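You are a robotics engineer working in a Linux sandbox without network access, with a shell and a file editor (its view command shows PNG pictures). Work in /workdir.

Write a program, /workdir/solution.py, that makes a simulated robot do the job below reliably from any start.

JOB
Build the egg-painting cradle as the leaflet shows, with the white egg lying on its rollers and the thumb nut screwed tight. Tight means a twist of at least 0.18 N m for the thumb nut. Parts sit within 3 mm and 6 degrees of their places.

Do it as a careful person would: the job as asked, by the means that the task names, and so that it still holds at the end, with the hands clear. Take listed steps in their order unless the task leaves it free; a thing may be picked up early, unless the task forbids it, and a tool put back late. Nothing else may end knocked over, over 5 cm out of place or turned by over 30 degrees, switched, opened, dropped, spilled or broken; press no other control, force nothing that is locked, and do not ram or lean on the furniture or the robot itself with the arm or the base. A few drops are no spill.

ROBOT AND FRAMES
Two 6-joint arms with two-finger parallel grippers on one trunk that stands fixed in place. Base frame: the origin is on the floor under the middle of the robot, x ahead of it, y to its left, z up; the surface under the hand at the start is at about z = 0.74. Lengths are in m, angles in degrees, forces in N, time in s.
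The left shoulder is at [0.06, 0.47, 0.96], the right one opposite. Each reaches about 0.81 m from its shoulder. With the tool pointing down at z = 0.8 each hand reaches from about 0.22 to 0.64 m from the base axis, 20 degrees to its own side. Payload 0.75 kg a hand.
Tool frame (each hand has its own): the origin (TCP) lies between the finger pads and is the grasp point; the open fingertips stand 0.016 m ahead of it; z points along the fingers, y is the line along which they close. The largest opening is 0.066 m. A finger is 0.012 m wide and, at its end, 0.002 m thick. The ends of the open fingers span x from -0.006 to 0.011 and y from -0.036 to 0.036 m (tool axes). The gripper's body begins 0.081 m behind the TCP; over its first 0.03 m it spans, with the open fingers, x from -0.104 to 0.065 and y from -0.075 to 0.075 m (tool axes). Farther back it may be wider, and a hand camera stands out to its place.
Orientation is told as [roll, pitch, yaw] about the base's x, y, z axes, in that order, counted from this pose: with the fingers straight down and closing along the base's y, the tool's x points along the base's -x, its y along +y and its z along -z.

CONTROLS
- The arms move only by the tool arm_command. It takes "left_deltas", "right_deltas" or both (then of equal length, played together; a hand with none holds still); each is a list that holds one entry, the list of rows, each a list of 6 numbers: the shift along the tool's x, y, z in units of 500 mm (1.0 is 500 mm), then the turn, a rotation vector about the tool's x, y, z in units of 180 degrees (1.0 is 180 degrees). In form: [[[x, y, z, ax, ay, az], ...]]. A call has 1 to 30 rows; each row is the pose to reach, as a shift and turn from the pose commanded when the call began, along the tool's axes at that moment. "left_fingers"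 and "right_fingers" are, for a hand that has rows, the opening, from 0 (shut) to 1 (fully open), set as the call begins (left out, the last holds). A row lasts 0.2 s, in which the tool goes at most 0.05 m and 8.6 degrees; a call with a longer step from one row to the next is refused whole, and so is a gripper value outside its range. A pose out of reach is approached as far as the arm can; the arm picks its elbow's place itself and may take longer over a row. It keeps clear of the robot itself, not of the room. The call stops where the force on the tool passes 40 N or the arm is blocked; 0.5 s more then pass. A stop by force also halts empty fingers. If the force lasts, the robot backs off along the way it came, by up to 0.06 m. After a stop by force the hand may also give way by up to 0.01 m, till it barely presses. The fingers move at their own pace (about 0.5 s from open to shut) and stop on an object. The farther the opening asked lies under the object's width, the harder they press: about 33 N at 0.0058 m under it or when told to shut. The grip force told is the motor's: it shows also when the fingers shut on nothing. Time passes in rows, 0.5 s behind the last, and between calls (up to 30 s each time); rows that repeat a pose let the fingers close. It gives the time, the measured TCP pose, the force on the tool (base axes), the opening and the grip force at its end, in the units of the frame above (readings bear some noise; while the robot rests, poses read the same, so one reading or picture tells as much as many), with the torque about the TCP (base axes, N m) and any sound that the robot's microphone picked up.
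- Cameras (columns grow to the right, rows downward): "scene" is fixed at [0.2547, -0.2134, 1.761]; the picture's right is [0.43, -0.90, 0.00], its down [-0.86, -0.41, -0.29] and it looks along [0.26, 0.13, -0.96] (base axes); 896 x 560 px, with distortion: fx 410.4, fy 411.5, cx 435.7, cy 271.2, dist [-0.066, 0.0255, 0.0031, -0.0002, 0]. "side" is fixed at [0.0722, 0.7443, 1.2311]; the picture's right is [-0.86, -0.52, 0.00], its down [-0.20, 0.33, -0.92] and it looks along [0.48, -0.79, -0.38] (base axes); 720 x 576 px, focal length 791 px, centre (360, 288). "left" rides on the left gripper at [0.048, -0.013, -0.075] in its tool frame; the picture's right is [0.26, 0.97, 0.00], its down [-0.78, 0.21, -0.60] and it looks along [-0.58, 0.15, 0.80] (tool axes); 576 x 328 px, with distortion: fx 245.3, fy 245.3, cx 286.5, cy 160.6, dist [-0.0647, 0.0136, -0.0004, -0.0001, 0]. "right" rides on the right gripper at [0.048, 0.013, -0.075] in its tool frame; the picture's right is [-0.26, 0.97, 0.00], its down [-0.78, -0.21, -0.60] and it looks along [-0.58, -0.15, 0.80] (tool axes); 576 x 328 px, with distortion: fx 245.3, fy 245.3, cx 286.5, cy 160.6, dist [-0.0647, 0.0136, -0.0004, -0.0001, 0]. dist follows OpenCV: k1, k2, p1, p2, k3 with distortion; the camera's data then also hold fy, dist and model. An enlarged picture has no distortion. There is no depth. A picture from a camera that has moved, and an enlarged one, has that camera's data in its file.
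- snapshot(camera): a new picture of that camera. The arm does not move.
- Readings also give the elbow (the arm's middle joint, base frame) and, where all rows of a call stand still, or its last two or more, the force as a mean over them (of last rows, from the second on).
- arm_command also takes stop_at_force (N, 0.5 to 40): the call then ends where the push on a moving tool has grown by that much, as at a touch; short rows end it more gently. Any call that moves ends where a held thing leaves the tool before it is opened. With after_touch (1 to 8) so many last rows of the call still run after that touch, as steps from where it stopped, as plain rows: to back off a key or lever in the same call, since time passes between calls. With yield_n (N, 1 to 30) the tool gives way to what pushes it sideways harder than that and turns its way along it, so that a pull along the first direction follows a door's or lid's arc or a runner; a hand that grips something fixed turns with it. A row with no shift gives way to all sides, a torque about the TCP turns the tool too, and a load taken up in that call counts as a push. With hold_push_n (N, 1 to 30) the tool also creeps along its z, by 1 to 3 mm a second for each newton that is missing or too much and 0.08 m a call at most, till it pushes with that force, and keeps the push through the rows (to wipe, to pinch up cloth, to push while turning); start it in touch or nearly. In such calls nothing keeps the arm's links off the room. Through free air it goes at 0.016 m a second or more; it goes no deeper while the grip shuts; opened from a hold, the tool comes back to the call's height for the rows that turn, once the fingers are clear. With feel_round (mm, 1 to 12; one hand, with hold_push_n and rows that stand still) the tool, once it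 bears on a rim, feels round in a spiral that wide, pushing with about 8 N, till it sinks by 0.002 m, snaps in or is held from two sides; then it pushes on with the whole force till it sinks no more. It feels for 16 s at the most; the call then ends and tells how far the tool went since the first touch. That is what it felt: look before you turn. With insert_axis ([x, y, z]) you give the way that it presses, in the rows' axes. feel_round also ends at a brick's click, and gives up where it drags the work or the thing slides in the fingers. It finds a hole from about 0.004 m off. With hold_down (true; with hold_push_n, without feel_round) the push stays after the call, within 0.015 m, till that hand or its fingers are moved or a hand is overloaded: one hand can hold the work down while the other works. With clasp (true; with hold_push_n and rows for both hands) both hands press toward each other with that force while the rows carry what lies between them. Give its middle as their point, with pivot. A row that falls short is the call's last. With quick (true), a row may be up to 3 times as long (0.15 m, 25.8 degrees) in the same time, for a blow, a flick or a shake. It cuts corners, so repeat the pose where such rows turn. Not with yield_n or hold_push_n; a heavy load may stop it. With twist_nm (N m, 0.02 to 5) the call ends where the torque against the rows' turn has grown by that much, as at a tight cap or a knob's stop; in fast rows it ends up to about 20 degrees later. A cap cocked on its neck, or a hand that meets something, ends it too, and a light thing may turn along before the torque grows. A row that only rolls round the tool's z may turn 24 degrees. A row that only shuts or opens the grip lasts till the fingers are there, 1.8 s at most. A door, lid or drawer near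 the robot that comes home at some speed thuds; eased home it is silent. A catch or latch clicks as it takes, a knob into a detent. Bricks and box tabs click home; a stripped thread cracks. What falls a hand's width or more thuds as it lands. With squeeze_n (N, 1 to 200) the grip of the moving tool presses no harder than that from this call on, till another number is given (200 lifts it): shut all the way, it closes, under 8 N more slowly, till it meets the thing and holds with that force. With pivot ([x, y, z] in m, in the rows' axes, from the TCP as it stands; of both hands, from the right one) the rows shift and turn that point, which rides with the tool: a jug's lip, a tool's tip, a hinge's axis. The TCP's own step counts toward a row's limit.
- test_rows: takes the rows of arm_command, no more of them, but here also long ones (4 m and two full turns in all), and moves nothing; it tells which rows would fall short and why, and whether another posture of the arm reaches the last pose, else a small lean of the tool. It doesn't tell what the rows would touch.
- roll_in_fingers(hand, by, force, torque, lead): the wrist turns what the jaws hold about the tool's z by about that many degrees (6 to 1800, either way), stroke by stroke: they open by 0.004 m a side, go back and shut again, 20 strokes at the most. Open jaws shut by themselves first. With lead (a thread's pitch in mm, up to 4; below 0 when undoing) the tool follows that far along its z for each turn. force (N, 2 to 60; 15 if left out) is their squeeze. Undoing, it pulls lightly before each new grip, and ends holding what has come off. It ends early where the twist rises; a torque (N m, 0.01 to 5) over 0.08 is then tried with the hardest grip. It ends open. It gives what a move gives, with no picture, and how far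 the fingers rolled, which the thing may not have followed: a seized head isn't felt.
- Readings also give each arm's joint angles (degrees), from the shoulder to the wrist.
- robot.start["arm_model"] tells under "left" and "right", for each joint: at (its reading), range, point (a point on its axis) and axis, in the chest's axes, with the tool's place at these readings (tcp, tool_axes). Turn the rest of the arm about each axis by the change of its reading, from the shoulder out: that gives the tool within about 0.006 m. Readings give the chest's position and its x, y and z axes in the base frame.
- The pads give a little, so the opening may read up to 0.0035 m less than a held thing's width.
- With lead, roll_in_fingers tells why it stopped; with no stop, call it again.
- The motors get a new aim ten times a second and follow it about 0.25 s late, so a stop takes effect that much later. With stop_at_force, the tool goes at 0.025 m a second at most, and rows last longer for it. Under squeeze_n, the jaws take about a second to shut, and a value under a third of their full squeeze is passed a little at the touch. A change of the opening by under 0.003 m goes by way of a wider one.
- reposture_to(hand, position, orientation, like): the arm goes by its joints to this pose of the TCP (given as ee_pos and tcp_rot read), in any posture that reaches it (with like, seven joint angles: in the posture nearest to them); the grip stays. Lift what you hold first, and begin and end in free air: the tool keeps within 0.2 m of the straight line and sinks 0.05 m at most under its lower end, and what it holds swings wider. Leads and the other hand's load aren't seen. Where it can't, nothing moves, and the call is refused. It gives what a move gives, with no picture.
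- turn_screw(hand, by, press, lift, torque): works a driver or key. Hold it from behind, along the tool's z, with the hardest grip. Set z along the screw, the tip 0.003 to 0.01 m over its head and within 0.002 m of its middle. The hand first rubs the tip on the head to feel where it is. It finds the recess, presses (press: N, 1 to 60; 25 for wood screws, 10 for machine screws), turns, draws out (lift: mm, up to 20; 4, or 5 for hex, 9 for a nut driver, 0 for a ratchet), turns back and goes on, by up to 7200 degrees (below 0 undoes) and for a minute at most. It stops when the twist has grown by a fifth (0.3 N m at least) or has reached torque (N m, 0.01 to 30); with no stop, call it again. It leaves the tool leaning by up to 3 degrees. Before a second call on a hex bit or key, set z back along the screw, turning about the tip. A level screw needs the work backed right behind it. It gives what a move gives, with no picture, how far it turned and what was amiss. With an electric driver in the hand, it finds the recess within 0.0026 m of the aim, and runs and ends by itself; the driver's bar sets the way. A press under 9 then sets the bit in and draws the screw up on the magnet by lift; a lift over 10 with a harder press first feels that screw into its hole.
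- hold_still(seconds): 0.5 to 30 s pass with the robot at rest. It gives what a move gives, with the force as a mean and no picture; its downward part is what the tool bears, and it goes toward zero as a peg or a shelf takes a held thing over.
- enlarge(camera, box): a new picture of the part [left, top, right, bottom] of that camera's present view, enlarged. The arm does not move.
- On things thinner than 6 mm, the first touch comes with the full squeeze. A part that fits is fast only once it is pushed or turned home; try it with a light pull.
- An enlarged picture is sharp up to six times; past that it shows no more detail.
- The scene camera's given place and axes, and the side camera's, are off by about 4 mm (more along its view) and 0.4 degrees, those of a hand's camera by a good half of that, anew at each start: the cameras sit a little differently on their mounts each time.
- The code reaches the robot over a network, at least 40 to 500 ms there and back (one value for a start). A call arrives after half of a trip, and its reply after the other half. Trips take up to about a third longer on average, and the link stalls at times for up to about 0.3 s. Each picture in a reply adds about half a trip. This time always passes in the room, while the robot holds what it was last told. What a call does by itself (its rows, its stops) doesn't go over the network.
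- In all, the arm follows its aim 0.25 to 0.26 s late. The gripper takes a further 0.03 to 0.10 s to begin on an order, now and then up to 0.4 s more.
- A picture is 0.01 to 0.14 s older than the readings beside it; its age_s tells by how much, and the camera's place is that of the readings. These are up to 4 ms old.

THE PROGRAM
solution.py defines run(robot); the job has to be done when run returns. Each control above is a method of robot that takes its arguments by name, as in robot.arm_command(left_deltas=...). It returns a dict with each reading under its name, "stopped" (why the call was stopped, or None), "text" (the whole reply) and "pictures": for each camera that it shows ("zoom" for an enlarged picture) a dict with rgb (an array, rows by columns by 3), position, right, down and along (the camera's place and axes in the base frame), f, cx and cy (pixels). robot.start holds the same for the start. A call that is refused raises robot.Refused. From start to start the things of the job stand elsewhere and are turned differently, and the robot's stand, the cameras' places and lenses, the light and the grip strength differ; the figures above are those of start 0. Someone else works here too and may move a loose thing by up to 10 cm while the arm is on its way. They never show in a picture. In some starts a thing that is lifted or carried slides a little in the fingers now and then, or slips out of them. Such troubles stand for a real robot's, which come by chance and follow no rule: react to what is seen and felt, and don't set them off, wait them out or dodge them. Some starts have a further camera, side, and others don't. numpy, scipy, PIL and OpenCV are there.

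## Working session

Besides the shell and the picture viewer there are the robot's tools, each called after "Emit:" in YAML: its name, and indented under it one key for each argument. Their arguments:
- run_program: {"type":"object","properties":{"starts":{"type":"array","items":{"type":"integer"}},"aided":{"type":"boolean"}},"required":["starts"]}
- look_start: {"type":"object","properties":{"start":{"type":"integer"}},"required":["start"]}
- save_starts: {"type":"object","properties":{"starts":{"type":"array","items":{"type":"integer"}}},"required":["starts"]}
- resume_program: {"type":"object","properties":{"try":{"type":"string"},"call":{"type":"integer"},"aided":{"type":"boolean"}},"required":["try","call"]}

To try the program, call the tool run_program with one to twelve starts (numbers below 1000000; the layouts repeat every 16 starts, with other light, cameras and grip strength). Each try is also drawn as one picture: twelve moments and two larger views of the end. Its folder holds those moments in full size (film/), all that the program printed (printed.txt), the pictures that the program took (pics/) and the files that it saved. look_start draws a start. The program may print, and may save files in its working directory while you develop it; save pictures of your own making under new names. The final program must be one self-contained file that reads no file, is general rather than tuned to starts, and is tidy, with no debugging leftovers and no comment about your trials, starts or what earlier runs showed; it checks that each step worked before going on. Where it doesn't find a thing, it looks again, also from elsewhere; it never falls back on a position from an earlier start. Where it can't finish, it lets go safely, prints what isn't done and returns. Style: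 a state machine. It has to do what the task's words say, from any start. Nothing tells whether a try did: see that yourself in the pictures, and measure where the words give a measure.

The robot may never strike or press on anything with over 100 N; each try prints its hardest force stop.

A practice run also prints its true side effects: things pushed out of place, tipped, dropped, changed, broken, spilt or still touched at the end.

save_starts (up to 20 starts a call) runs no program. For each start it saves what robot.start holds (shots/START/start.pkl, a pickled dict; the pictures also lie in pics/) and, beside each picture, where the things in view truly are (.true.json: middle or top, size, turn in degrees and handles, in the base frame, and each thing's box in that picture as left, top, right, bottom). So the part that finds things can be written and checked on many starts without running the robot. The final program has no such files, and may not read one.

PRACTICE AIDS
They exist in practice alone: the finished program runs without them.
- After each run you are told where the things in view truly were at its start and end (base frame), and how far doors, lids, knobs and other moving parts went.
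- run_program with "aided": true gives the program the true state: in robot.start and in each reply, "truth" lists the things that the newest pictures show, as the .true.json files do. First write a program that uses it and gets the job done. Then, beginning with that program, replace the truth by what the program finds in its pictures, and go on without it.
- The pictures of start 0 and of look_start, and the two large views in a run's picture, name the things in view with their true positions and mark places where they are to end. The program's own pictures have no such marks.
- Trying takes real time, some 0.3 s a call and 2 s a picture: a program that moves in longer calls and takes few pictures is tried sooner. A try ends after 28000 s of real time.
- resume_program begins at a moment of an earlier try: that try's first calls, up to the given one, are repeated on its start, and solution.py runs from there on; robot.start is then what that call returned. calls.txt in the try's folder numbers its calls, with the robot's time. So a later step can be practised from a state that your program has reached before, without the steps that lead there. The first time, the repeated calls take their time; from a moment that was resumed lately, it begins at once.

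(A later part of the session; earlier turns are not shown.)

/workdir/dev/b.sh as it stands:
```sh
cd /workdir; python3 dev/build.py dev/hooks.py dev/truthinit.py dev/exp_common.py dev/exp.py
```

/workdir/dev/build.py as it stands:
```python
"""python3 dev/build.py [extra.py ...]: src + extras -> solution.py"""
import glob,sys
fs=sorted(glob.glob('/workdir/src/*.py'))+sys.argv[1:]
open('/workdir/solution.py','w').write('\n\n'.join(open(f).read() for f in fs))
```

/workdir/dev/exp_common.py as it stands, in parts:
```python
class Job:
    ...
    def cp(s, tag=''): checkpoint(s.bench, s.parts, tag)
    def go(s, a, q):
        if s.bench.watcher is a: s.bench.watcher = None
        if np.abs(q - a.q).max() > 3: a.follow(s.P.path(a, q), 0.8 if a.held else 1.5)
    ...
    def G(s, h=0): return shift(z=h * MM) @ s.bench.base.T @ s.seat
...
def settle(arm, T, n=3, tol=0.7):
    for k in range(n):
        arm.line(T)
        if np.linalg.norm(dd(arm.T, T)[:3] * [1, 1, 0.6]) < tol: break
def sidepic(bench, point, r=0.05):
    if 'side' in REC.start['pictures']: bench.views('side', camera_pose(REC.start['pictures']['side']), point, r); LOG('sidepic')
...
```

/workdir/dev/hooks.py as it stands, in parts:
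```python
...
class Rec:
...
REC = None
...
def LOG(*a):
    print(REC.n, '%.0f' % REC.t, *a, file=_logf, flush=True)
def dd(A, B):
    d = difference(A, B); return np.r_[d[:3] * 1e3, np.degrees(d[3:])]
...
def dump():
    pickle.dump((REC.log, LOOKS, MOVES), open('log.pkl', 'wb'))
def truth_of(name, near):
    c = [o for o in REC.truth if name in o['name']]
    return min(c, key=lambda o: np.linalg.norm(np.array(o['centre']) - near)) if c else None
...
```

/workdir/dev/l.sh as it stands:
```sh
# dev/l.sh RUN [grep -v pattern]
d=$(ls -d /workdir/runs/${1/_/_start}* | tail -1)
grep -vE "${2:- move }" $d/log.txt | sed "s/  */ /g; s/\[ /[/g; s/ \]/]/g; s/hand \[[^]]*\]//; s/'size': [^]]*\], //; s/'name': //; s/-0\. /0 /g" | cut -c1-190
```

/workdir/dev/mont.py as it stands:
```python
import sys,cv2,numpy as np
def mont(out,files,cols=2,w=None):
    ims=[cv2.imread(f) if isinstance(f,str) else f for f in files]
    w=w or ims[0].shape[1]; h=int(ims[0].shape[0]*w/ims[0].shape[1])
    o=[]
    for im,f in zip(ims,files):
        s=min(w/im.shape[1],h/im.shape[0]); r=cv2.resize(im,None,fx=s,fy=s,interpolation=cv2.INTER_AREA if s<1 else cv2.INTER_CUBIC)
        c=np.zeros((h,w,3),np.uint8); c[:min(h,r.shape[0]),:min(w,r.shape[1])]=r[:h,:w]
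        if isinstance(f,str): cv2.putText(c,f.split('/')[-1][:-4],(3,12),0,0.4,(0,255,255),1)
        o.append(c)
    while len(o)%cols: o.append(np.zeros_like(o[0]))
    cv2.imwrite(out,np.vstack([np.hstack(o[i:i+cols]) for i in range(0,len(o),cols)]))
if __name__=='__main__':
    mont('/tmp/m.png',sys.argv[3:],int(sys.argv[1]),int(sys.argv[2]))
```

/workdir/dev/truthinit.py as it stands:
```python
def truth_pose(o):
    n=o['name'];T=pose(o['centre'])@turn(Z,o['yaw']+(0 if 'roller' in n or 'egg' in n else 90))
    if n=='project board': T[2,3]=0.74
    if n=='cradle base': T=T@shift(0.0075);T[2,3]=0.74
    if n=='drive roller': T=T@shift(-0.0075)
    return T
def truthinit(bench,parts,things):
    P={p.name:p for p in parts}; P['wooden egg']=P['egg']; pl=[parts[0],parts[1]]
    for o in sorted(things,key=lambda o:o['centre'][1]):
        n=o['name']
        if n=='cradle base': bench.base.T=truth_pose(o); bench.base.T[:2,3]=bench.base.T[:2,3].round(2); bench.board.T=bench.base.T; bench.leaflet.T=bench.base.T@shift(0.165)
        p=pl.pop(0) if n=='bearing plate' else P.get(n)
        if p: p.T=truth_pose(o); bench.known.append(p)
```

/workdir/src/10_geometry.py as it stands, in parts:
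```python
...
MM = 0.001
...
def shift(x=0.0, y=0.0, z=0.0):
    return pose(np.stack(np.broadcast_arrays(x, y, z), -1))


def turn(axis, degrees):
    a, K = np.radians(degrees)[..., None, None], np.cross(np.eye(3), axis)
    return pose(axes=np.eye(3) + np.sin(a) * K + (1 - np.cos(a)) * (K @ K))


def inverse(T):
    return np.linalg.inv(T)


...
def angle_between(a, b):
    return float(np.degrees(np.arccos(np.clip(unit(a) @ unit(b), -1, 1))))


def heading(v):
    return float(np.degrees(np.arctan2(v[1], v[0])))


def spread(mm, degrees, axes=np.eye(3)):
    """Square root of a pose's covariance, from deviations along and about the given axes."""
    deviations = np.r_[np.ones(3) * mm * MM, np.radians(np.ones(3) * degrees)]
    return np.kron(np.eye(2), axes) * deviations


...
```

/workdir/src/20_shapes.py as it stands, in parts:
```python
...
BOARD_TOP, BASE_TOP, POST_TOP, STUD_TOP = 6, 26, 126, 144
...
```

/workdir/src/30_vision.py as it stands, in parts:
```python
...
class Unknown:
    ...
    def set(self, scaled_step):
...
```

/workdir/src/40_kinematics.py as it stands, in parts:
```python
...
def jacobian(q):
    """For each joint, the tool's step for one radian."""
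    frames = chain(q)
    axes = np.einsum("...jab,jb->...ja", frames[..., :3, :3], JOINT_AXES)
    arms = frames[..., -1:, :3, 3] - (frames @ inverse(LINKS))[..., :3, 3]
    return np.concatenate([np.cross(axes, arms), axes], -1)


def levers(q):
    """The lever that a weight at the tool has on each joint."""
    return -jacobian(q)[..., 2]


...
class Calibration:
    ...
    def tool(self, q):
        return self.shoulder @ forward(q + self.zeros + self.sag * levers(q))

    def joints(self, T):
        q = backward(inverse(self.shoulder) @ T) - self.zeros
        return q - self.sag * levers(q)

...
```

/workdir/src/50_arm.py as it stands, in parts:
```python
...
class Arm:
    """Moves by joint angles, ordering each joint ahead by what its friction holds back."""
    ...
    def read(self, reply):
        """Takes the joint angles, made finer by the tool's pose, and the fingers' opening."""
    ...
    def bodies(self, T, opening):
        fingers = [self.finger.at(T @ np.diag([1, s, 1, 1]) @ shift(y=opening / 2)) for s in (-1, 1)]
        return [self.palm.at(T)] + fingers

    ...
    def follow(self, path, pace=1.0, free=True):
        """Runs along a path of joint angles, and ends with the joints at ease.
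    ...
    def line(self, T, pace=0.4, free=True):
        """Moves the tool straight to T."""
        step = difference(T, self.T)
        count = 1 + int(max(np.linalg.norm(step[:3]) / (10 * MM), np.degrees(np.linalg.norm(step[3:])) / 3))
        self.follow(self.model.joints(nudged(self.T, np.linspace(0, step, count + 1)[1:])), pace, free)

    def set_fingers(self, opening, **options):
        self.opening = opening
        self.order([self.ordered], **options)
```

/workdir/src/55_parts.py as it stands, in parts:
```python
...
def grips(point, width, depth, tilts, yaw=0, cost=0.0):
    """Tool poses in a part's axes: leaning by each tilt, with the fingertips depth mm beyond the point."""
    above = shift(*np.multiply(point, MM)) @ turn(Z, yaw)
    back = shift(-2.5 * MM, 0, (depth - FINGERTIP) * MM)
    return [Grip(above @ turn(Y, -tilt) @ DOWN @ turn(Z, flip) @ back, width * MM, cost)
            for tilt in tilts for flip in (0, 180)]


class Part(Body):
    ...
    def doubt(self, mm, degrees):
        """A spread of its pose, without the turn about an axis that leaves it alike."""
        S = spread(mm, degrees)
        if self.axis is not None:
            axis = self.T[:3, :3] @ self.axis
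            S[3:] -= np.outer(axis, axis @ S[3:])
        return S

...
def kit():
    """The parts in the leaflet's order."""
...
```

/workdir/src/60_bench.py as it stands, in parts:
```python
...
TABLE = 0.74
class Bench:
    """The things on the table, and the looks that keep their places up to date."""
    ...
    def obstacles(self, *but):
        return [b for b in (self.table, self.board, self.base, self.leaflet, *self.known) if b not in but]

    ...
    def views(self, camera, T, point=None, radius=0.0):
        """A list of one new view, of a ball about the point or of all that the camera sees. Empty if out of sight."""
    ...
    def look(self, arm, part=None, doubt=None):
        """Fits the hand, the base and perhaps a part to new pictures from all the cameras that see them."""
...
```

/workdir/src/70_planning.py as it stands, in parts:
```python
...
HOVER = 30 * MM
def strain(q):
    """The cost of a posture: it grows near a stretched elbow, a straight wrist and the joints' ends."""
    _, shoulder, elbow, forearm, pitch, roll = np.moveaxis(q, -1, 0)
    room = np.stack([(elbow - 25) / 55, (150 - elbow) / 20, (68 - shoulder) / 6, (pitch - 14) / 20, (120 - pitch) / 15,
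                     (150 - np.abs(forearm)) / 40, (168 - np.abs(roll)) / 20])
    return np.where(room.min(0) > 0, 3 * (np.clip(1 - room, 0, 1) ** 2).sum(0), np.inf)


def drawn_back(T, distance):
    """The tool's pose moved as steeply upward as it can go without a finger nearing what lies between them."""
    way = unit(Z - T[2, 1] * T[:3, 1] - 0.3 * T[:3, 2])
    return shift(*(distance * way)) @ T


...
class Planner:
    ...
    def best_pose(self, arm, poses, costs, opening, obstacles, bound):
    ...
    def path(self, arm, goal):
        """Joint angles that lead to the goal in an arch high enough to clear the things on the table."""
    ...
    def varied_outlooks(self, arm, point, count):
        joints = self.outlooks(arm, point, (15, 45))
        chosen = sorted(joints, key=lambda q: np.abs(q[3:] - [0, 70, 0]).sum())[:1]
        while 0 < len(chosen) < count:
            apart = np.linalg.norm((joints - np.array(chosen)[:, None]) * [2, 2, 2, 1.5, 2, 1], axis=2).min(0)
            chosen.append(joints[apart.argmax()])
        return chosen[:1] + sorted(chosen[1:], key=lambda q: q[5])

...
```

```bash
cd /workdir && cat > dev/exp.py <<'E'
def tau(a):
    return jacobian(a.q) @ np.r_[a.reply[a.side + '_ft_force'], a.reply[a.side + '_torque']]
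def main(robot):
    J = Job(robot, '/workdir/runs/015_start8/state18.pkl')
    J.arm = arm = J.arms[1]; J.part = nut = J.parts[6]; b = J.bench; w = J.arms[0]
    for a in J.arms: a.read(robot.start)
    hold = inverse(nut.T) @ arm.T
    def span(hold):
        A = np.arange(-180, 180, 4.); Ts = b.base.T @ nut.seat @ turn(Z, A) @ hold
        c = strain(arm.model.joints(Ts)); k = c.argmin(); lo = hi = 0
        while hi < 22 and c[(k + hi + 1) % 90] < c[k] + 1.5: hi += 1
        while lo < 22 and c[(k - lo - 1) % 90] < c[k] + 1.5: lo += 1
        return A[k] + 4 * hi, A[k] - 4 * lo
    hi, lo = span(hold); LOG('span', hi, lo, angle_between(hold[:3, 2], -Z))
    J.seat = nut.seat @ turn(Z, heading((inverse(b.base.T @ nut.seat) @ nut.T)[:3, 0]))
    h = dd(nut.T, J.G())[2]
    arm.follow([arm.q], free=False); arm.held = None; arm.set_fingers(40 * MM); b.seated.append(nut)
    poses = b.base.T @ np.array([g.T for x in (-50, -15, 35) for yaw in range(0, 360, 20) for g in grips((x, 74, BASE_TOP), 0, 0, (0, 10, 20, 30, 40, 50), yaw)])
    costs = strain(w.model.joints(poses)) + 3 * (1 + poses[:, 2, 2])
    sweep = [x for A in np.linspace(lo, hi, 5) for x in arm.bodies(b.base.T @ nut.seat @ turn(Z, A) @ hold, 0.04)]
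    c, T = J.P.best_pose(w, shift(z=8 * MM) @ poses, costs, 0.0, b.obstacles() + sweep, 12); LOG('steady', c, (inverse(b.base.T) @ T)[:3, 2:].T, w.model.joints(T))
    w.opening = 4 * MM; J.go(w, w.model.joints(drawn_back(T, HOVER))); b.look(w, nut, nut.doubt(0.5, 0.5)); w.line(T); LOG(tau(w))
    w.line(shift(z=-8 * MM) @ T, free=False); LOG(tau(w))
    q = w.model.joints(shift(z=-8 * MM) @ T); K = np.array([200, 300, 250, 15, 60, 10.])
    for F in (2, 4, 6, 8):
        goal = q + np.degrees(F * levers(q) / K); w.follow([goal], 0.3, False); LOG('press', F, goal - w.q, w.q - q, tau(w), levers(q), dd(w.T, T))
    J.cp('steady')
    def at(A, h): return arm.model.joints(shift(z=h * MM) @ b.base.T @ nut.seat @ turn(Z, A) @ hold)
    arm.follow([at(hi, h)])
    for k in range(26):
        if k % 3 == 0:
            nut.T = shift(z=h * MM) @ b.base.T @ nut.seat
            b.look(arm, nut, spread((0, 0, 1), 0)); h = dd(nut.T, J.G())[2]; LOG('height %.2f' % h); J.cp()
        settle(arm, arm.model.tool(at(hi, h + 1)), 3, 1.2)
        arm.set_fingers(0); t0 = tau(arm); e = dd(arm.T, arm.model.tool(at(hi, h + 1)))
        out = []
        for seg in np.array_split(np.arange(hi, lo - 1, -4.), 2):
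            arm.follow(at(seg, h + 1 + e[2]), 1, False)
            out += [tau(arm)[5:], arm.reply['right_torque'][2], dd(arm.T, arm.model.tool(at(seg[-1], h + 1)))[[0, 1, 2, 5]]]
        o = truth_of('nut', nut.position)
        LOG('stroke', k, e[:3], '%.1f' % (arm.width * 1e3), *out, o and (o['centre'], o['yaw']))
        h = max(0, h - (hi - lo) / 360)
        arm.follow([arm.q], free=False); arm.set_fingers(40 * MM)
        arm.follow(at(np.arange(lo, hi + 1, 4.), h + 1))
    sidepic(b, nut.position, 0.02); J.cp('turned')
E
sh dev/b.sh
```

```text
(no output)
```

Emit:
resume_program:
  try: "015_start8"
  call: 433
  aided: true

```text
start 8: the program ran to its end; ended at 1381 s after 254 calls; force stops 0; side effects: ec base is still touched; ec guide is still touched; picture: runs/016_start8/film.png
truly, at the start (base frame, m): bearing plate middle [0.54, 0.195, 0.777], turned -90.0 degrees; bearing plate middle [0.54, 0.135, 0.777], turned -90.0 degrees; plain roller middle [0.575, -0.21, 0.763], turned -90.0 degrees; drive roller middle [0.523, -0.218, 0.763], turned -90.0 degrees; wooden egg middle [0.605, 0.252, 0.768], turned 163.0 degrees; pen guide middle [0.435, -0.18, 0.751], turned -90.0 degrees; thumb nut middle [0.625, -0.344, 0.747], turned -176.0 degrees; cradle base middle [0.483, -0.02, 0.815], turned -90.0 degrees; project board middle [0.49, -0.02, 0.754], turned -90.0 degrees
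truly, at the end (base frame, m): bearing plate middle [0.474, 0.017, 0.784], turned -93.0 degrees; bearing plate middle [0.468, -0.083, 0.784], turned -93.0 degrees; plain roller middle [0.488, -0.035, 0.804], turned 87.0 degrees; drive roller middle [0.453, -0.039, 0.804], turned -93.0 degrees; wooden egg middle [0.471, -0.034, 0.83], turned 91.0 degrees; pen guide middle [0.508, -0.036, 0.871], turned -91.0 degrees; thumb nut middle [0.518, -0.036, 0.883], turned -21.0 degrees; project board middle [0.49, -0.019, 0.754], turned -90.0 degrees; cradle base middle [0.479, -0.034, 0.815], turned -93.0 degrees; egg cradle leaflet middle [0.733, -0.097, 0.873], turned -92.0 degrees
```

```bash
cd /workdir && bash dev/l.sh 016
```

```text
0 0 span 84.0 4.0 25.75851601984794
2 779 steady 0.2029216211265576 [[0.06 -0.34 -0.94]
 [-0.05 0.08 0.05]] [-44.63 43.13 79.69 -15.6 40.71 -129.94]
6 793 look left  board 0.97 base 0.98 [0.07 -0.01 0.1] thumb nut 0.29 [-0.23 -0.06 0.03 0 0.01 0.]
7 798 [0.25 0.32 0.41 0.06 0.06 -0.05]
8 800 [0.2 0.24 0.51 0.08 0.33 -0.02]
9 802 press 2 [0.01 0.25 0.17 0.06 -0.24 0.06] [-0.01 -0.04 -0.03 0.16 0.34 -0.06] [0.06 0.71 1.36 0.11 0.69 -0.01] [0. 0.56 0.31 0.03 0.05 0.] [-0.63 0.64 -7.84 0.23 0.15 -0.13]
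10 803 press 4 [0.07 0.44 0.35 0.04 0 0.13] [-0.07 -0.01 -0.07 0.4 0.2 -0.13] [0.43 -2.87 -2.16 -0.1 -0.69 -0.01] [0. 0.56 0.31 0.03 0.05 0.] [-0.23 0.33 -7.9 0.28 -0.09 -0.21]
11 805 press 6 [0.05 0.7 0.38 0.35 0.19 -0.26] [-0.05 -0.06 0.04 0.31 0.11 0.26] [-0.03 -2.45 -1.53 -0.1 -0.37 0.03] [0. 0.56 0.31 0.03 0.05 0.] [-0.35 0.46 -7.88 0.25 -0.19 -0.49]
12 807 press 8 [0.06 0.9 0.58 0.47 0.15 -0.07] [-0.06 -0.05 -0.02 0.41 0.25 0.07] [0.2 -3.17 -2.35 -0.19 -0.73 -0.04] [0. 0.56 0.31 0.03 0.05 0.] [-0.45 0.63 -7.88 0.34 -0.11 -0.41]
12 807 CHECKPOINT steady
16 809 look right  board 0.70 base 0.95 [-0.17 0.08 -0.11] thumb nut 0.33 [0 0. 0.54 0. 0. 0.]
16 809 height 6.49
16 809 CHECKPOINT 
22 826 stroke 0 [1.18 2.27 6.87] 25.2 [-0.] 0.03 [0.62 0.64 6.28 0.02] [0.09] 0.07 [0.52 -0.03 6.86 -0.2] ([0.521, -0.023, 0.889], -107.0)
31 848 stroke 1 [-0.93 -0.64 -2.59] 25.2 [0.04] 0.03 [0.54 -0.2 -3.47 -0.22] [0.07] 0.07 [0.73 0.48 -3.28 -0.14] ([0.522, -0.022, 0.889], 163.0)
40 871 stroke 2 [-0.03 0.02 0.16] 25.2 [-0.04] 0.03 [0.5 -0.47 -0.77 -0.17] [0.08] 0.1 [-0.01 -0.18 -0.57 -0.33] ([0.522, -0.023, 0.888], 73.0)
46 880 look right  board 0.95 base 0.95 [0.01 -1.25 0.01] thumb nut 0.47 [0. 0. -1.15 0. 0. 0.]
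46 880 height 4.67
46 880 CHECKPOINT 
52 896 stroke 3 [0.16 -0.65 1.45] 25.6 [0.03] 0.01 [0.71 0.54 1.35 -0.24] [0.03] 0.02 [1.63 0.44 1.65 -0.27] ([0.522, -0.023, 0.888], -16.0)
60 917 stroke 4 [0.69 0.68 -1.22] 25.2 [-0.01] 0.0 [1.01 0.23 -1.55 -0.12] [0.06] 0.01 [0.4 0.39 -1.18 -0.15] ([0.522, -0.023, 0.888], -106.0)
69 939 stroke 5 [0.72 0.38 2.85] 26.3 [-0.01] 0.03 [0.55 0.17 2.57 0.02] [0.03] 0.08 [0.23 -0.88 3.25 -0.1] ([0.521, -0.025, 0.888], 171.0)
75 947 look right  board 0.98 base 0.95 [-0.22 -1.61 -0.5] thumb nut 0.38 [0 0. -0.21 0. 0. 0.]
75 947 height 3.79
75 947 CHECKPOINT 
81 964 stroke 6 [-0.4 0.57 -0.65] 27.0 [-0.] 0.01 [0.28 0.18 -0.96 -0.11] [0.1] -0.14 [0.21 -0.45 -0.89 -0.28] ([0.52, -0.026, 0.887], 91.0)
88 983 stroke 7 [0.06 -0.16 -0.69] 26.6 [-0.01] 0.02 [0.57 -0.5 -0.87 -0.16] [0.01] -0.09 [1.23 -0.81 -0.72 -0.53] ([0.521, -0.026, 0.887], 13.0)
95 1002 stroke 8 [-0.1 -0.95 -1.32] 25.2 [0.01] -0.04 [0.32 -0.95 -1.51 -0.17] [0.04] -0.15 [0.79 -0.93 -1.47 -0.19] ([0.521, -0.026, 0.887], -65.0)
101 1010 look right  board 0.98 base 0.93 [-0.07 -1.11 -0.29] thumb nut 0.39 [0. 0. 0.43 0. 0. 0.]
101 1010 height 3.55
101 1010 CHECKPOINT 
105 1024 stroke 9 [-0.05 0.55 0.75] 25.6 [-0.03] 0.07 [-0.22 -0.13 0.43 -0.07] [0.04] 0.09 [-0.25 0.43 0.53 -0.16] ([0.521, -0.026, 0.887], -151.0)
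114 1046 stroke 10 [0.07 2.31 4.12] 25.2 [-0.03] 0.01 [-0.86 -0.7 4.86 0.11] [0.] -0.06 [0 -2.1 4.92 -0.23] ([0.518, -0.029, 0.887], 117.0)
121 1065 stroke 11 [-0.49 -0.06 -0.46] 25.2 [0.09] -0.08 [1.65 -0.89 -1.31 -0.37] [0.01] 0.03 [2.72 -2.18 -0.18 -0.4] ([0.519, -0.029, 0.887], 26.0)
127 1073 look right  board 0.91 base 0.82 [-1.01 -3.34 -1.15] thumb nut 0.30 [0 0. -2. 0. 0. 0.]
127 1073 height 0.89
127 1073 CHECKPOINT 
133 1090 stroke 12 [-0.15 -0.3 -1.53] 26.3 [-0.] 0.0 [0.44 -0.26 -1.99 -0.04] [-0.] -0.06 [0.99 0 -2.03 -0.14] ([0.52, -0.03, 0.886], -56.0)
142 1112 stroke 13 [0.96 1.9 4.76] 27.0 [0.02] 0.01 [1.62 0.58 4.29 0.09] [0.01] 0.04 [0.91 -1.53 5.12 -0.3] ([0.518, -0.032, 0.886], -138.0)
149 1131 stroke 14 [-0.67 0.45 -0.95] 27.0 [0.] -0.02 [0.47 -0.82 -0.52 0.] [0.03] 0.0 [2.76 -2.21 -1.4 -0.32] ([0.519, -0.032, 0.885], 142.0)
155 1140 look right  board 0.98 base 0.97 [-1.27 -1.96 -1.12] thumb nut 0.30 [0 0. 1.14 0. 0. -0.]
155 1140 height 1.36
155 1140 CHECKPOINT 
160 1155 stroke 15 [0.51 -0.69 0.55] 25.2 [-0.08] 0.02 [-0.12 -0.15 0.43 0.02] [0.02] 0.07 [0.01 0.94 0.76 -0.01] ([0.519, -0.032, 0.885], 67.0)
167 1174 stroke 16 [0.1 -0.63 -0.31] 25.2 [-0.05] 0.02 [-1.3 -0.61 0.07 0.14] [0.02] -0.03 [0.24 0.45 -0.67 -0.09] ([0.519, -0.032, 0.885], -20.0)
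174 1192 stroke 17 [0.57 0.21 -1.74] 25.9 [-0.01] 0.01 [0.4 0.47 -1.8 -0.15] [-0.01] -0.04 [1.03 0.33 -2.13 0.01] ([0.519, -0.032, 0.885], -103.0)
180 1201 look right  board 0.98 base 0.74 [1.18 -0.23 0.95] thumb nut 0.27 [0 0. 2.19 0. 0. -0.]
180 1201 height 2.88
180 1201 CHECKPOINT 
186 1218 stroke 18 [0.84 0.91 5.07] 27.0 [0.02] 0.02 [1.16 0.43 4.64 -0.1] [0.05] -0.08 [0.94 -0.19 5.06 -0.15] ([0.518, -0.033, 0.885], 176.0)
195 1240 stroke 19 [-0.05 -0.71 -0.78] 27.0 [0.05] -0.01 [0.38 -0.37 -1.1 -0.18] [-0.01] -0.12 [0.57 -0.79 -0.82 -0.14] ([0.519, -0.033, 0.884], 96.0)
204 1262 stroke 20 [0.4 1.19 -1.28] 25.2 [0.05] -0.03 [0.2 -0.63 -1.39 0.08] [-0.02] -0.12 [1.38 -0.53 -1.57 0.11] ([0.519, -0.033, 0.884], 25.0)
210 1270 look right  board 0.97 base 0.87 [-0.28 -0.95 -0.29] thumb nut 0.37 [0. 0 -1.26 0. 0. 0.]
210 1270 height 0.95
210 1270 CHECKPOINT 
216 1288 stroke 21 [0.35 -0.93 -0.57] 25.2 [0.03] 0.03 [0.78 0.18 -1.14 0.1] [-0.01] -0.04 [1.21 -0.19 -1.11 -0.05] ([0.519, -0.034, 0.884], -64.0)
223 1306 stroke 22 [0.28 -0.42 1.31] 26.3 [0.03] -0.02 [0.33 -0.35 1.05 0.04] [0.03] 0.06 [0.46 -0.16 1.2 -0.33] ([0.519, -0.034, 0.884], -147.0)
230 1325 stroke 23 [0.18 -1.06 -0.3] 27.0 [0.01] 0.02 [0.35 -0.46 -0.31 -0.27] [0.02] 0.0 [0.84 -0.27 -0.54 0.05] ([0.519, -0.034, 0.883], 133.0)
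236 1334 look right  board 0.97 base 0.89 [0.21 -0.45 -0.07] thumb nut 0.25 [0 0. 0.67 0. 0. 0.]
236 1334 height 0.95
236 1334 CHECKPOINT 
242 1350 stroke 24 [0.55 1.27 1.86] 26.6 [0.07] 0.0 [1.05 0.28 1.33 -0.17] [-0.02] 0.08 [0.77 -0.36 1.59 -0.08] ([0.519, -0.035, 0.884], 56.0)
250 1371 stroke 25 [0.41 -0.07 -0.66] 25.2 [-0.] 0.03 [0.9 -0.51 -1.02 -0.18] [0.06] 0.1 [0.36 -1.05 -0.72 -0.26] ([0.518, -0.035, 0.883], -21.0)
254 1380 sidepic
254 1380 CHECKPOINT turned
```

View /workdir/runs/016_start8/film.png

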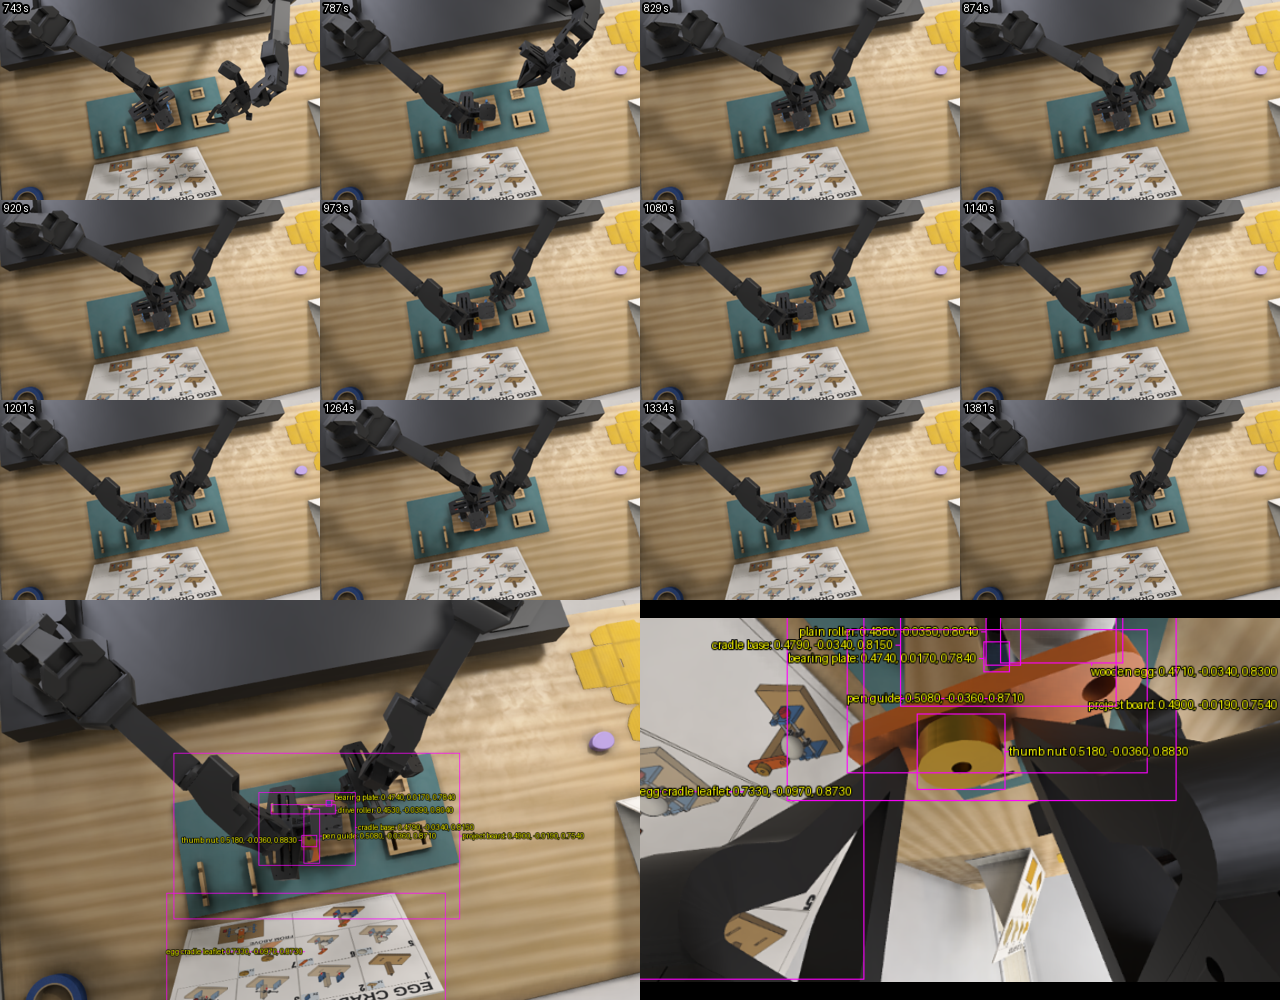

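```bash
cd /workdir && wc -l runs/016_start8/calls.txt && cat > dev/exp.py <<'E'
def tau(a):
    return jacobian(a.q) @ np.r_[a.reply[a.side + '_ft_force'], a.reply[a.side + '_torque']]
def main(robot):
    J = Job(robot, '/workdir/runs/016_start8/state254.pkl')
    J.arm = arm = J.arms[1]; J.part = nut = J.parts[6]; b = J.bench; w = J.arms[0]
    for a in J.arms: a.read(robot.start)
    hi, lo, h = 84, 4, 0
    hold = min((g.T for g in nut.grips), key=lambda T: np.abs(dd(b.base.T @ nut.seat @ turn(Z, hi) @ T, arm.T)[3:]).sum())
    def at(A, h): return arm.model.joints(shift(z=h * MM) @ b.base.T @ nut.seat @ turn(Z, A) @ hold)
    for k in range(5):
        nut.T = b.base.T @ nut.seat
        b.look(arm, nut, spread(0, 0)); J.cp()
        settle(arm, arm.model.tool(at(hi, h + 1)), 4, 1.2)
        arm.set_fingers(0); t0 = tau(arm); e = dd(arm.T, arm.model.tool(at(hi, h + 1))); LOG('grip', e[:3], arm.width, arm.reply['right_grip_force'])
        for seg in np.array_split(np.arange(hi, lo - 1, -4.), 5):
            arm.follow(at(seg, h + 1 + e[2]), 1, False)
            o = truth_of('nut', nut.position); g = truth_of('guide', nut.position)
            LOG('stroke', k, seg[-1], tau(arm)[5:], arm.reply['right_torque'], dd(arm.T, arm.model.tool(at(seg[-1], h + 1)))[[0, 1, 2, 5]], o and (o['centre'], o['yaw']), g and g['yaw'])
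        arm.follow([arm.q], free=False); arm.set_fingers(40 * MM)
        arm.follow(at(np.arange(lo, hi + 1, 4.), h + 1))
    J.cp('turned')
    LOG(set(l for r in REC.log for l in r[3]['text'].split('\n') if not l.startswith(('left', 'right', 'chest', 't:')) and 'times' not in l))
E
sh dev/b.sh
```

```text
687 runs/016_start8/calls.txt
```

Emit:
resume_program:
  try: "016_start8"
  call: 687
  aided: true

```text
start 8: the program crashed; ended at 1487 s after 54 calls; force stops 0; side effects: ec nut is still touched; picture: runs/017_start8/film.png
truly, at the start (base frame, m): bearing plate middle [0.54, 0.195, 0.777], turned -90.0 degrees; bearing plate middle [0.54, 0.135, 0.777], turned -90.0 degrees; plain roller middle [0.575, -0.21, 0.763], turned -90.0 degrees; drive roller middle [0.523, -0.218, 0.763], turned -90.0 degrees; wooden egg middle [0.605, 0.252, 0.768], turned 163.0 degrees; pen guide middle [0.435, -0.18, 0.751], turned -90.0 degrees; thumb nut middle [0.625, -0.344, 0.747], turned -176.0 degrees; cradle base middle [0.483, -0.02, 0.815], turned -90.0 degrees; project board middle [0.49, -0.02, 0.754], turned -90.0 degrees
truly, at the end (base frame, m): bearing plate middle [0.481, 0.015, 0.784], turned -90.0 degrees; bearing plate middle [0.481, -0.084, 0.784], turned -90.0 degrees; plain roller middle [0.498, -0.035, 0.804], turned 90.0 degrees; drive roller middle [0.464, -0.041, 0.804], turned -90.0 degrees; wooden egg middle [0.481, -0.035, 0.83], turned 93.0 degrees; pen guide middle [0.518, -0.035, 0.871], turned -88.0 degrees; thumb nut middle [0.528, -0.034, 0.883], turned -45.0 degrees; project board middle [0.49, -0.019, 0.754], turned -90.0 degrees; cradle base middle [0.488, -0.035, 0.815], turned -90.0 degrees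; egg cradle leaflet middle [0.733, -0.097, 0.873], turned -92.0 degrees
Traceback (most recent call last):
  File "solution.py", line 1150, in run
    try: main(robot)
         ~~~~^^^^^^^
  File "solution.py", line 1169, in main
    arm.follow(at(seg, h + 1 + e[2]), 1, False)
    ~~~~~~~~~~^^^^^^^^^^^^^^^^^^^^^^^^^^^^^^^^^
  File "solution.py", line 1027, in follow
    _follow(self, path, *a, **kw)
    ~~~~~~~^^^^^^^^^^^^^^^^^^^^^^
  File "solution.py", line 711, in follow
    self.order(postures + [postures[-1]] * 2 + [start + friction(start)[0]])
    ~~~~~~~~~~^^^^^^^^^^^^^^^^^^^^^^^^^^^^^^^^^^^^^^^^^^^^^^^^^^^^^^^^^^^^^^
  File "solution.py", line 694, in order
    raise Trouble(f"the {self.side} arm stopped: {self.reply['stopped']}")
<run_path>.Trouble: the right arm stopped: stopped in row 7 (right hand): the held thing left the tool; the commanded pose is now the measured one
```

```bash
cd /workdir && bash dev/l.sh 017
```

```text
3 0 look right  board 0.96 base 0.61 [-0.89 -1.2 -0.5] thumb nut 0.30 [0. 0. 0 0. 0. -0.]
3 0 CHECKPOINT 
5 1386 grip [0.7 -0.24 1.26] 0.0263 22.8
6 1389 stroke 0 68.0 [-0.11] [0.01, -0.18, 0.06] [-1.32 -1.46 1.64 0.37] ([0.516, -0.037, 0.884], -39.0) -92.0
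7 1391 stroke 0 52.0 [-0.09] [0.02, -0.05, 0.09] [0.28 -0.38 0.73 0.63] ([0.516, -0.038, 0.883], -40.0) -92.0
8 1394 stroke 0 36.0 [0.16] [0.12, -0.27, -0.18] [0.84 -0.59 0.59 -0.28] ([0.516, -0.038, 0.883], -40.0) -92.0
9 1396 stroke 0 20.0 [-0.21] [0.23, -0.15, 0.34] [0.15 -1.11 0.88 0.9] ([0.516, -0.038, 0.883], -47.0) -93.0
10 1398 stroke 0 4.0 [-0.2] [-0.27, 0.19, 0.07] [0.46 -2.13 1.18 0.51] ([0.515, -0.038, 0.883], -51.0) -94.0
16 1407 look right  board 0.98 base 0.77 [-3.44 -1.94 -2.56] thumb nut 0.04 [0. 0. 0 0. 0. 0.]
16 1407 CHECKPOINT 
21 1419 grip [0.67 0.57 3.18] 0.027 23.2
22 1421 stroke 1 68.0 [0.05] [0.16, -0.35, -0.13] [-0.11 0.16 3.27 -0.15] ([0.514, -0.039, 0.883], -51.0) -94.0
23 1424 stroke 1 52.0 [-0.21] [0.11, -0.22, 0.21] [0.99 0.67 2.97 0.68] ([0.514, -0.039, 0.883], -51.0) -94.0
24 1426 stroke 1 36.0 [-0.04] [-0.25, 0.02, -0.06] [0.79 -0.11 2.89 0.15] ([0.514, -0.039, 0.883], -51.0) -94.0
25 1428 stroke 1 20.0 [-0.24] [0.06, 0.06, 0.31] [0.81 -0.27 2.92 0.54] ([0.514, -0.039, 0.883], -51.0) -94.0
26 1431 stroke 1 4.0 [-0.1] [0.11, -0.13, 0.19] [1.47 -1.02 2.81 0.28] ([0.513, -0.04, 0.883], -52.0) -95.0
32 1439 look right  board 0.98 base 0.69 [-1.3 -0.89 -1.03] thumb nut 0.27 [0. 0. 0 0. 0. 0.]
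32 1439 CHECKPOINT 
37 1451 grip [0.35 0.64 0.8] 0.027 22.9
38 1454 stroke 2 68.0 [-0.] [0.19, -0.15, 0.0] [0.56 0.5 0.44 -0.22] ([0.513, -0.04, 0.883], -52.0) -95.0
39 1456 stroke 2 52.0 [-0.24] [-0.09, 0.21, 0.29] [-0.02 -0.63 0.3 0.59] ([0.513, -0.041, 0.883], -52.0) -95.0
40 1458 stroke 2 36.0 [0.01] [-0.15, 0.13, -0.06] [0.16 -0.36 0.37 -0.09] ([0.513, -0.041, 0.883], -52.0) -95.0
41 1460 stroke 2 20.0 [-0.23] [-0.28, 0.2, 0.12] [-0.37 -0.32 -0.18 0.64] ([0.513, -0.041, 0.883], -52.0) -95.0
42 1463 stroke 2 4.0 [-0.29] [-0.06, 0.1, 0.29] [-4.12 0.45 0.95 1.01] ([0.512, -0.04, 0.884], -53.0) -96.0
48 1471 look right  board 0.98 base 0.64 [-1.34 -0.79 -1.06] thumb nut 0.26 [0. 0 0 0. 0. -0.]
48 1471 CHECKPOINT 
50 1477 grip [0.8 0.09 1.58] 0.027 22.1
51 1480 stroke 3 68.0 [-0.09] [0.04, 0.03, 0.12] [0.38 -0.96 1. 0.04] ([0.512, -0.042, 0.883], -53.0) -96.0
52 1482 stroke 3 52.0 [-0.29] [-0.15, 0.28, 0.33] [-0.98 -1.9 1.26 0.88] ([0.512, -0.041, 0.883], -53.0) -96.0
53 1484 stroke 3 36.0 [-0.07] [-0.12, 0.22, 0.06] [-1.93 -0.56 0.86 0.21] ([0.516, -0.039, 0.883], -50.0) -93.0
54 1486 STOPPED stopped in row 7 (right hand): the held thing left the tool; the commanded pose is now the measured one
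```

```bash
cd /workdir
python3 dev/mont.py 3 520 shots/{1,2,3,5,6,7,9,11,12}/pics/*scene.png; python3 - <<'E'
import cv2,glob,json
for f in sorted(glob.glob('/workdir/runs/013_start8/pics/*zoom.png'))[:5]: print(f,cv2.imread(f).shape,json.load(open(f[:-4]+'.json'))['f'])
E
```

```text
/workdir/runs/013_start8/pics/004_zoom.png (563, 896, 3) 1792.9
/workdir/runs/013_start8/pics/005_zoom.png (563, 896, 3) 1819.8
/workdir/runs/013_start8/pics/006_zoom.png (563, 896, 3) 1827.0
/workdir/runs/013_start8/pics/009_zoom.png (326, 576, 3) 225.4
/workdir/runs/013_start8/pics/012_zoom.png (326, 576, 3) 225.4
```

View /tmp/m.png

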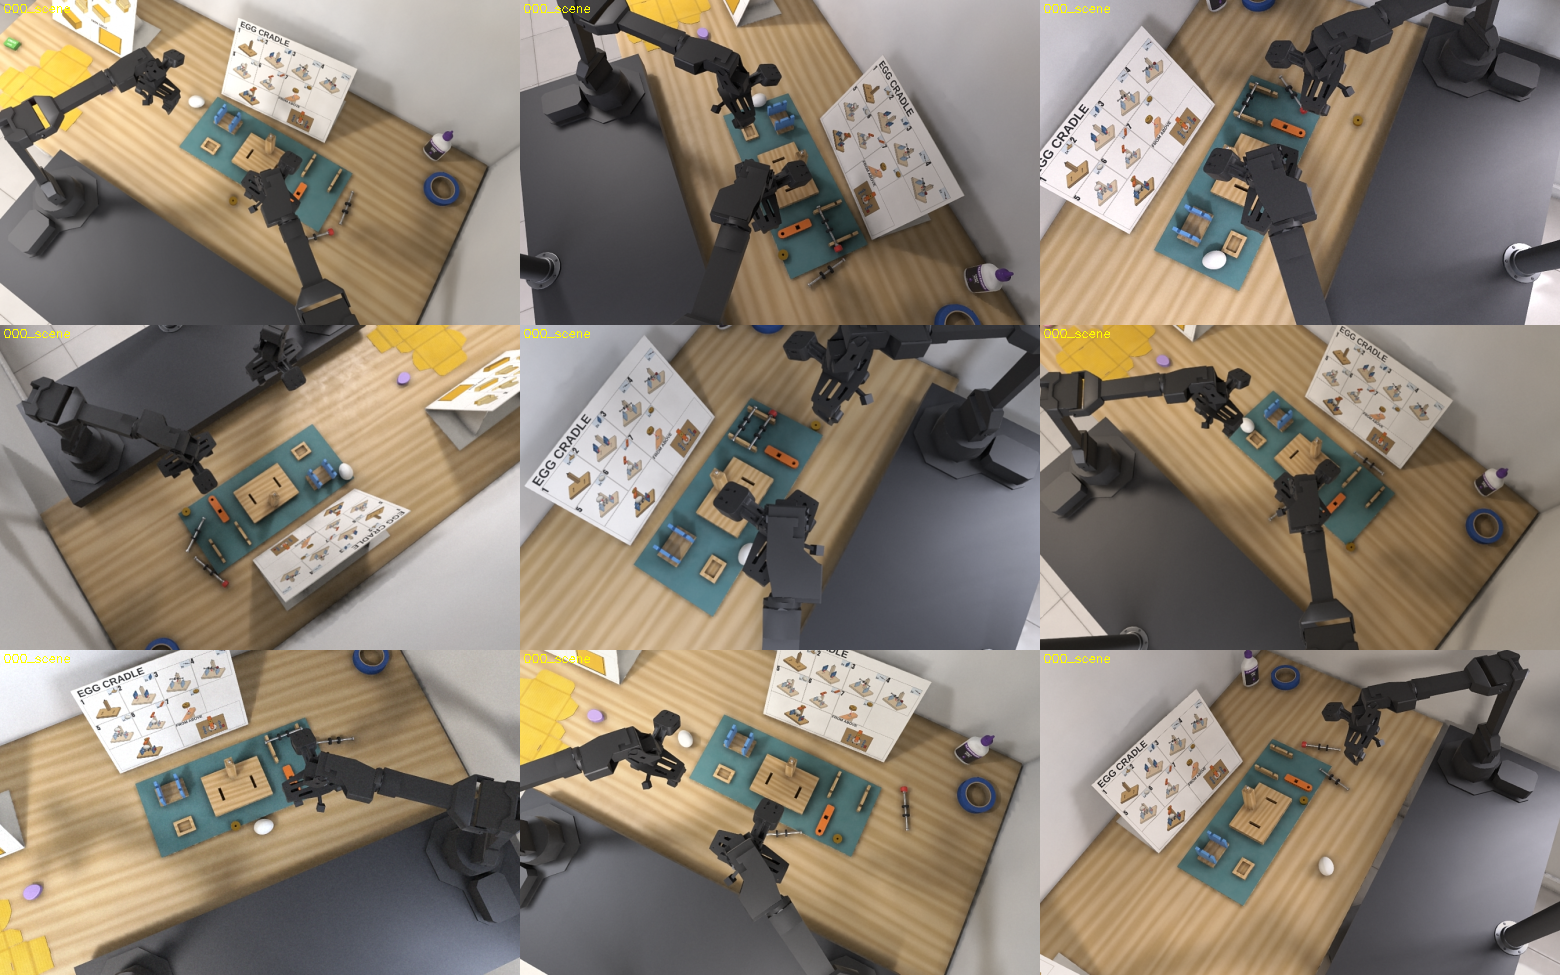

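```bash
cd /workdir && cat > dev/exp.py <<'E'
def main(robot):
    global REC
    REC = robot = Rec(robot)
    arms = [Arm(robot, k) for k in ('left', 'right')]; bench = Bench(robot, arms); parts = kit(); P = Planner(bench)
    pickle.dump(robot.start, open('start.pkl', 'wb'))
    for a in arms: a.follow([a.parked], 1.5)
    for x in (0.35, 0.63):
        for y in (-0.44, -0.16, 0.12, 0.4): bench.views('scene', bench.scene, [x, y, TABLE], 0.2)
    pickle.dump(robot.snapshot(camera='scene'), open('snap.pkl', 'wb'))
    truthinit(bench, parts, robot.start['truth'])
    for a in arms:
        for q in P.varied_outlooks(a, np.array([0.48, -0.25 * a.sign, TABLE]), 1):
            a.follow(P.path(a, q), 1.5); bench.look(a)
E
sh dev/b.sh
```

```text
(no output)
```

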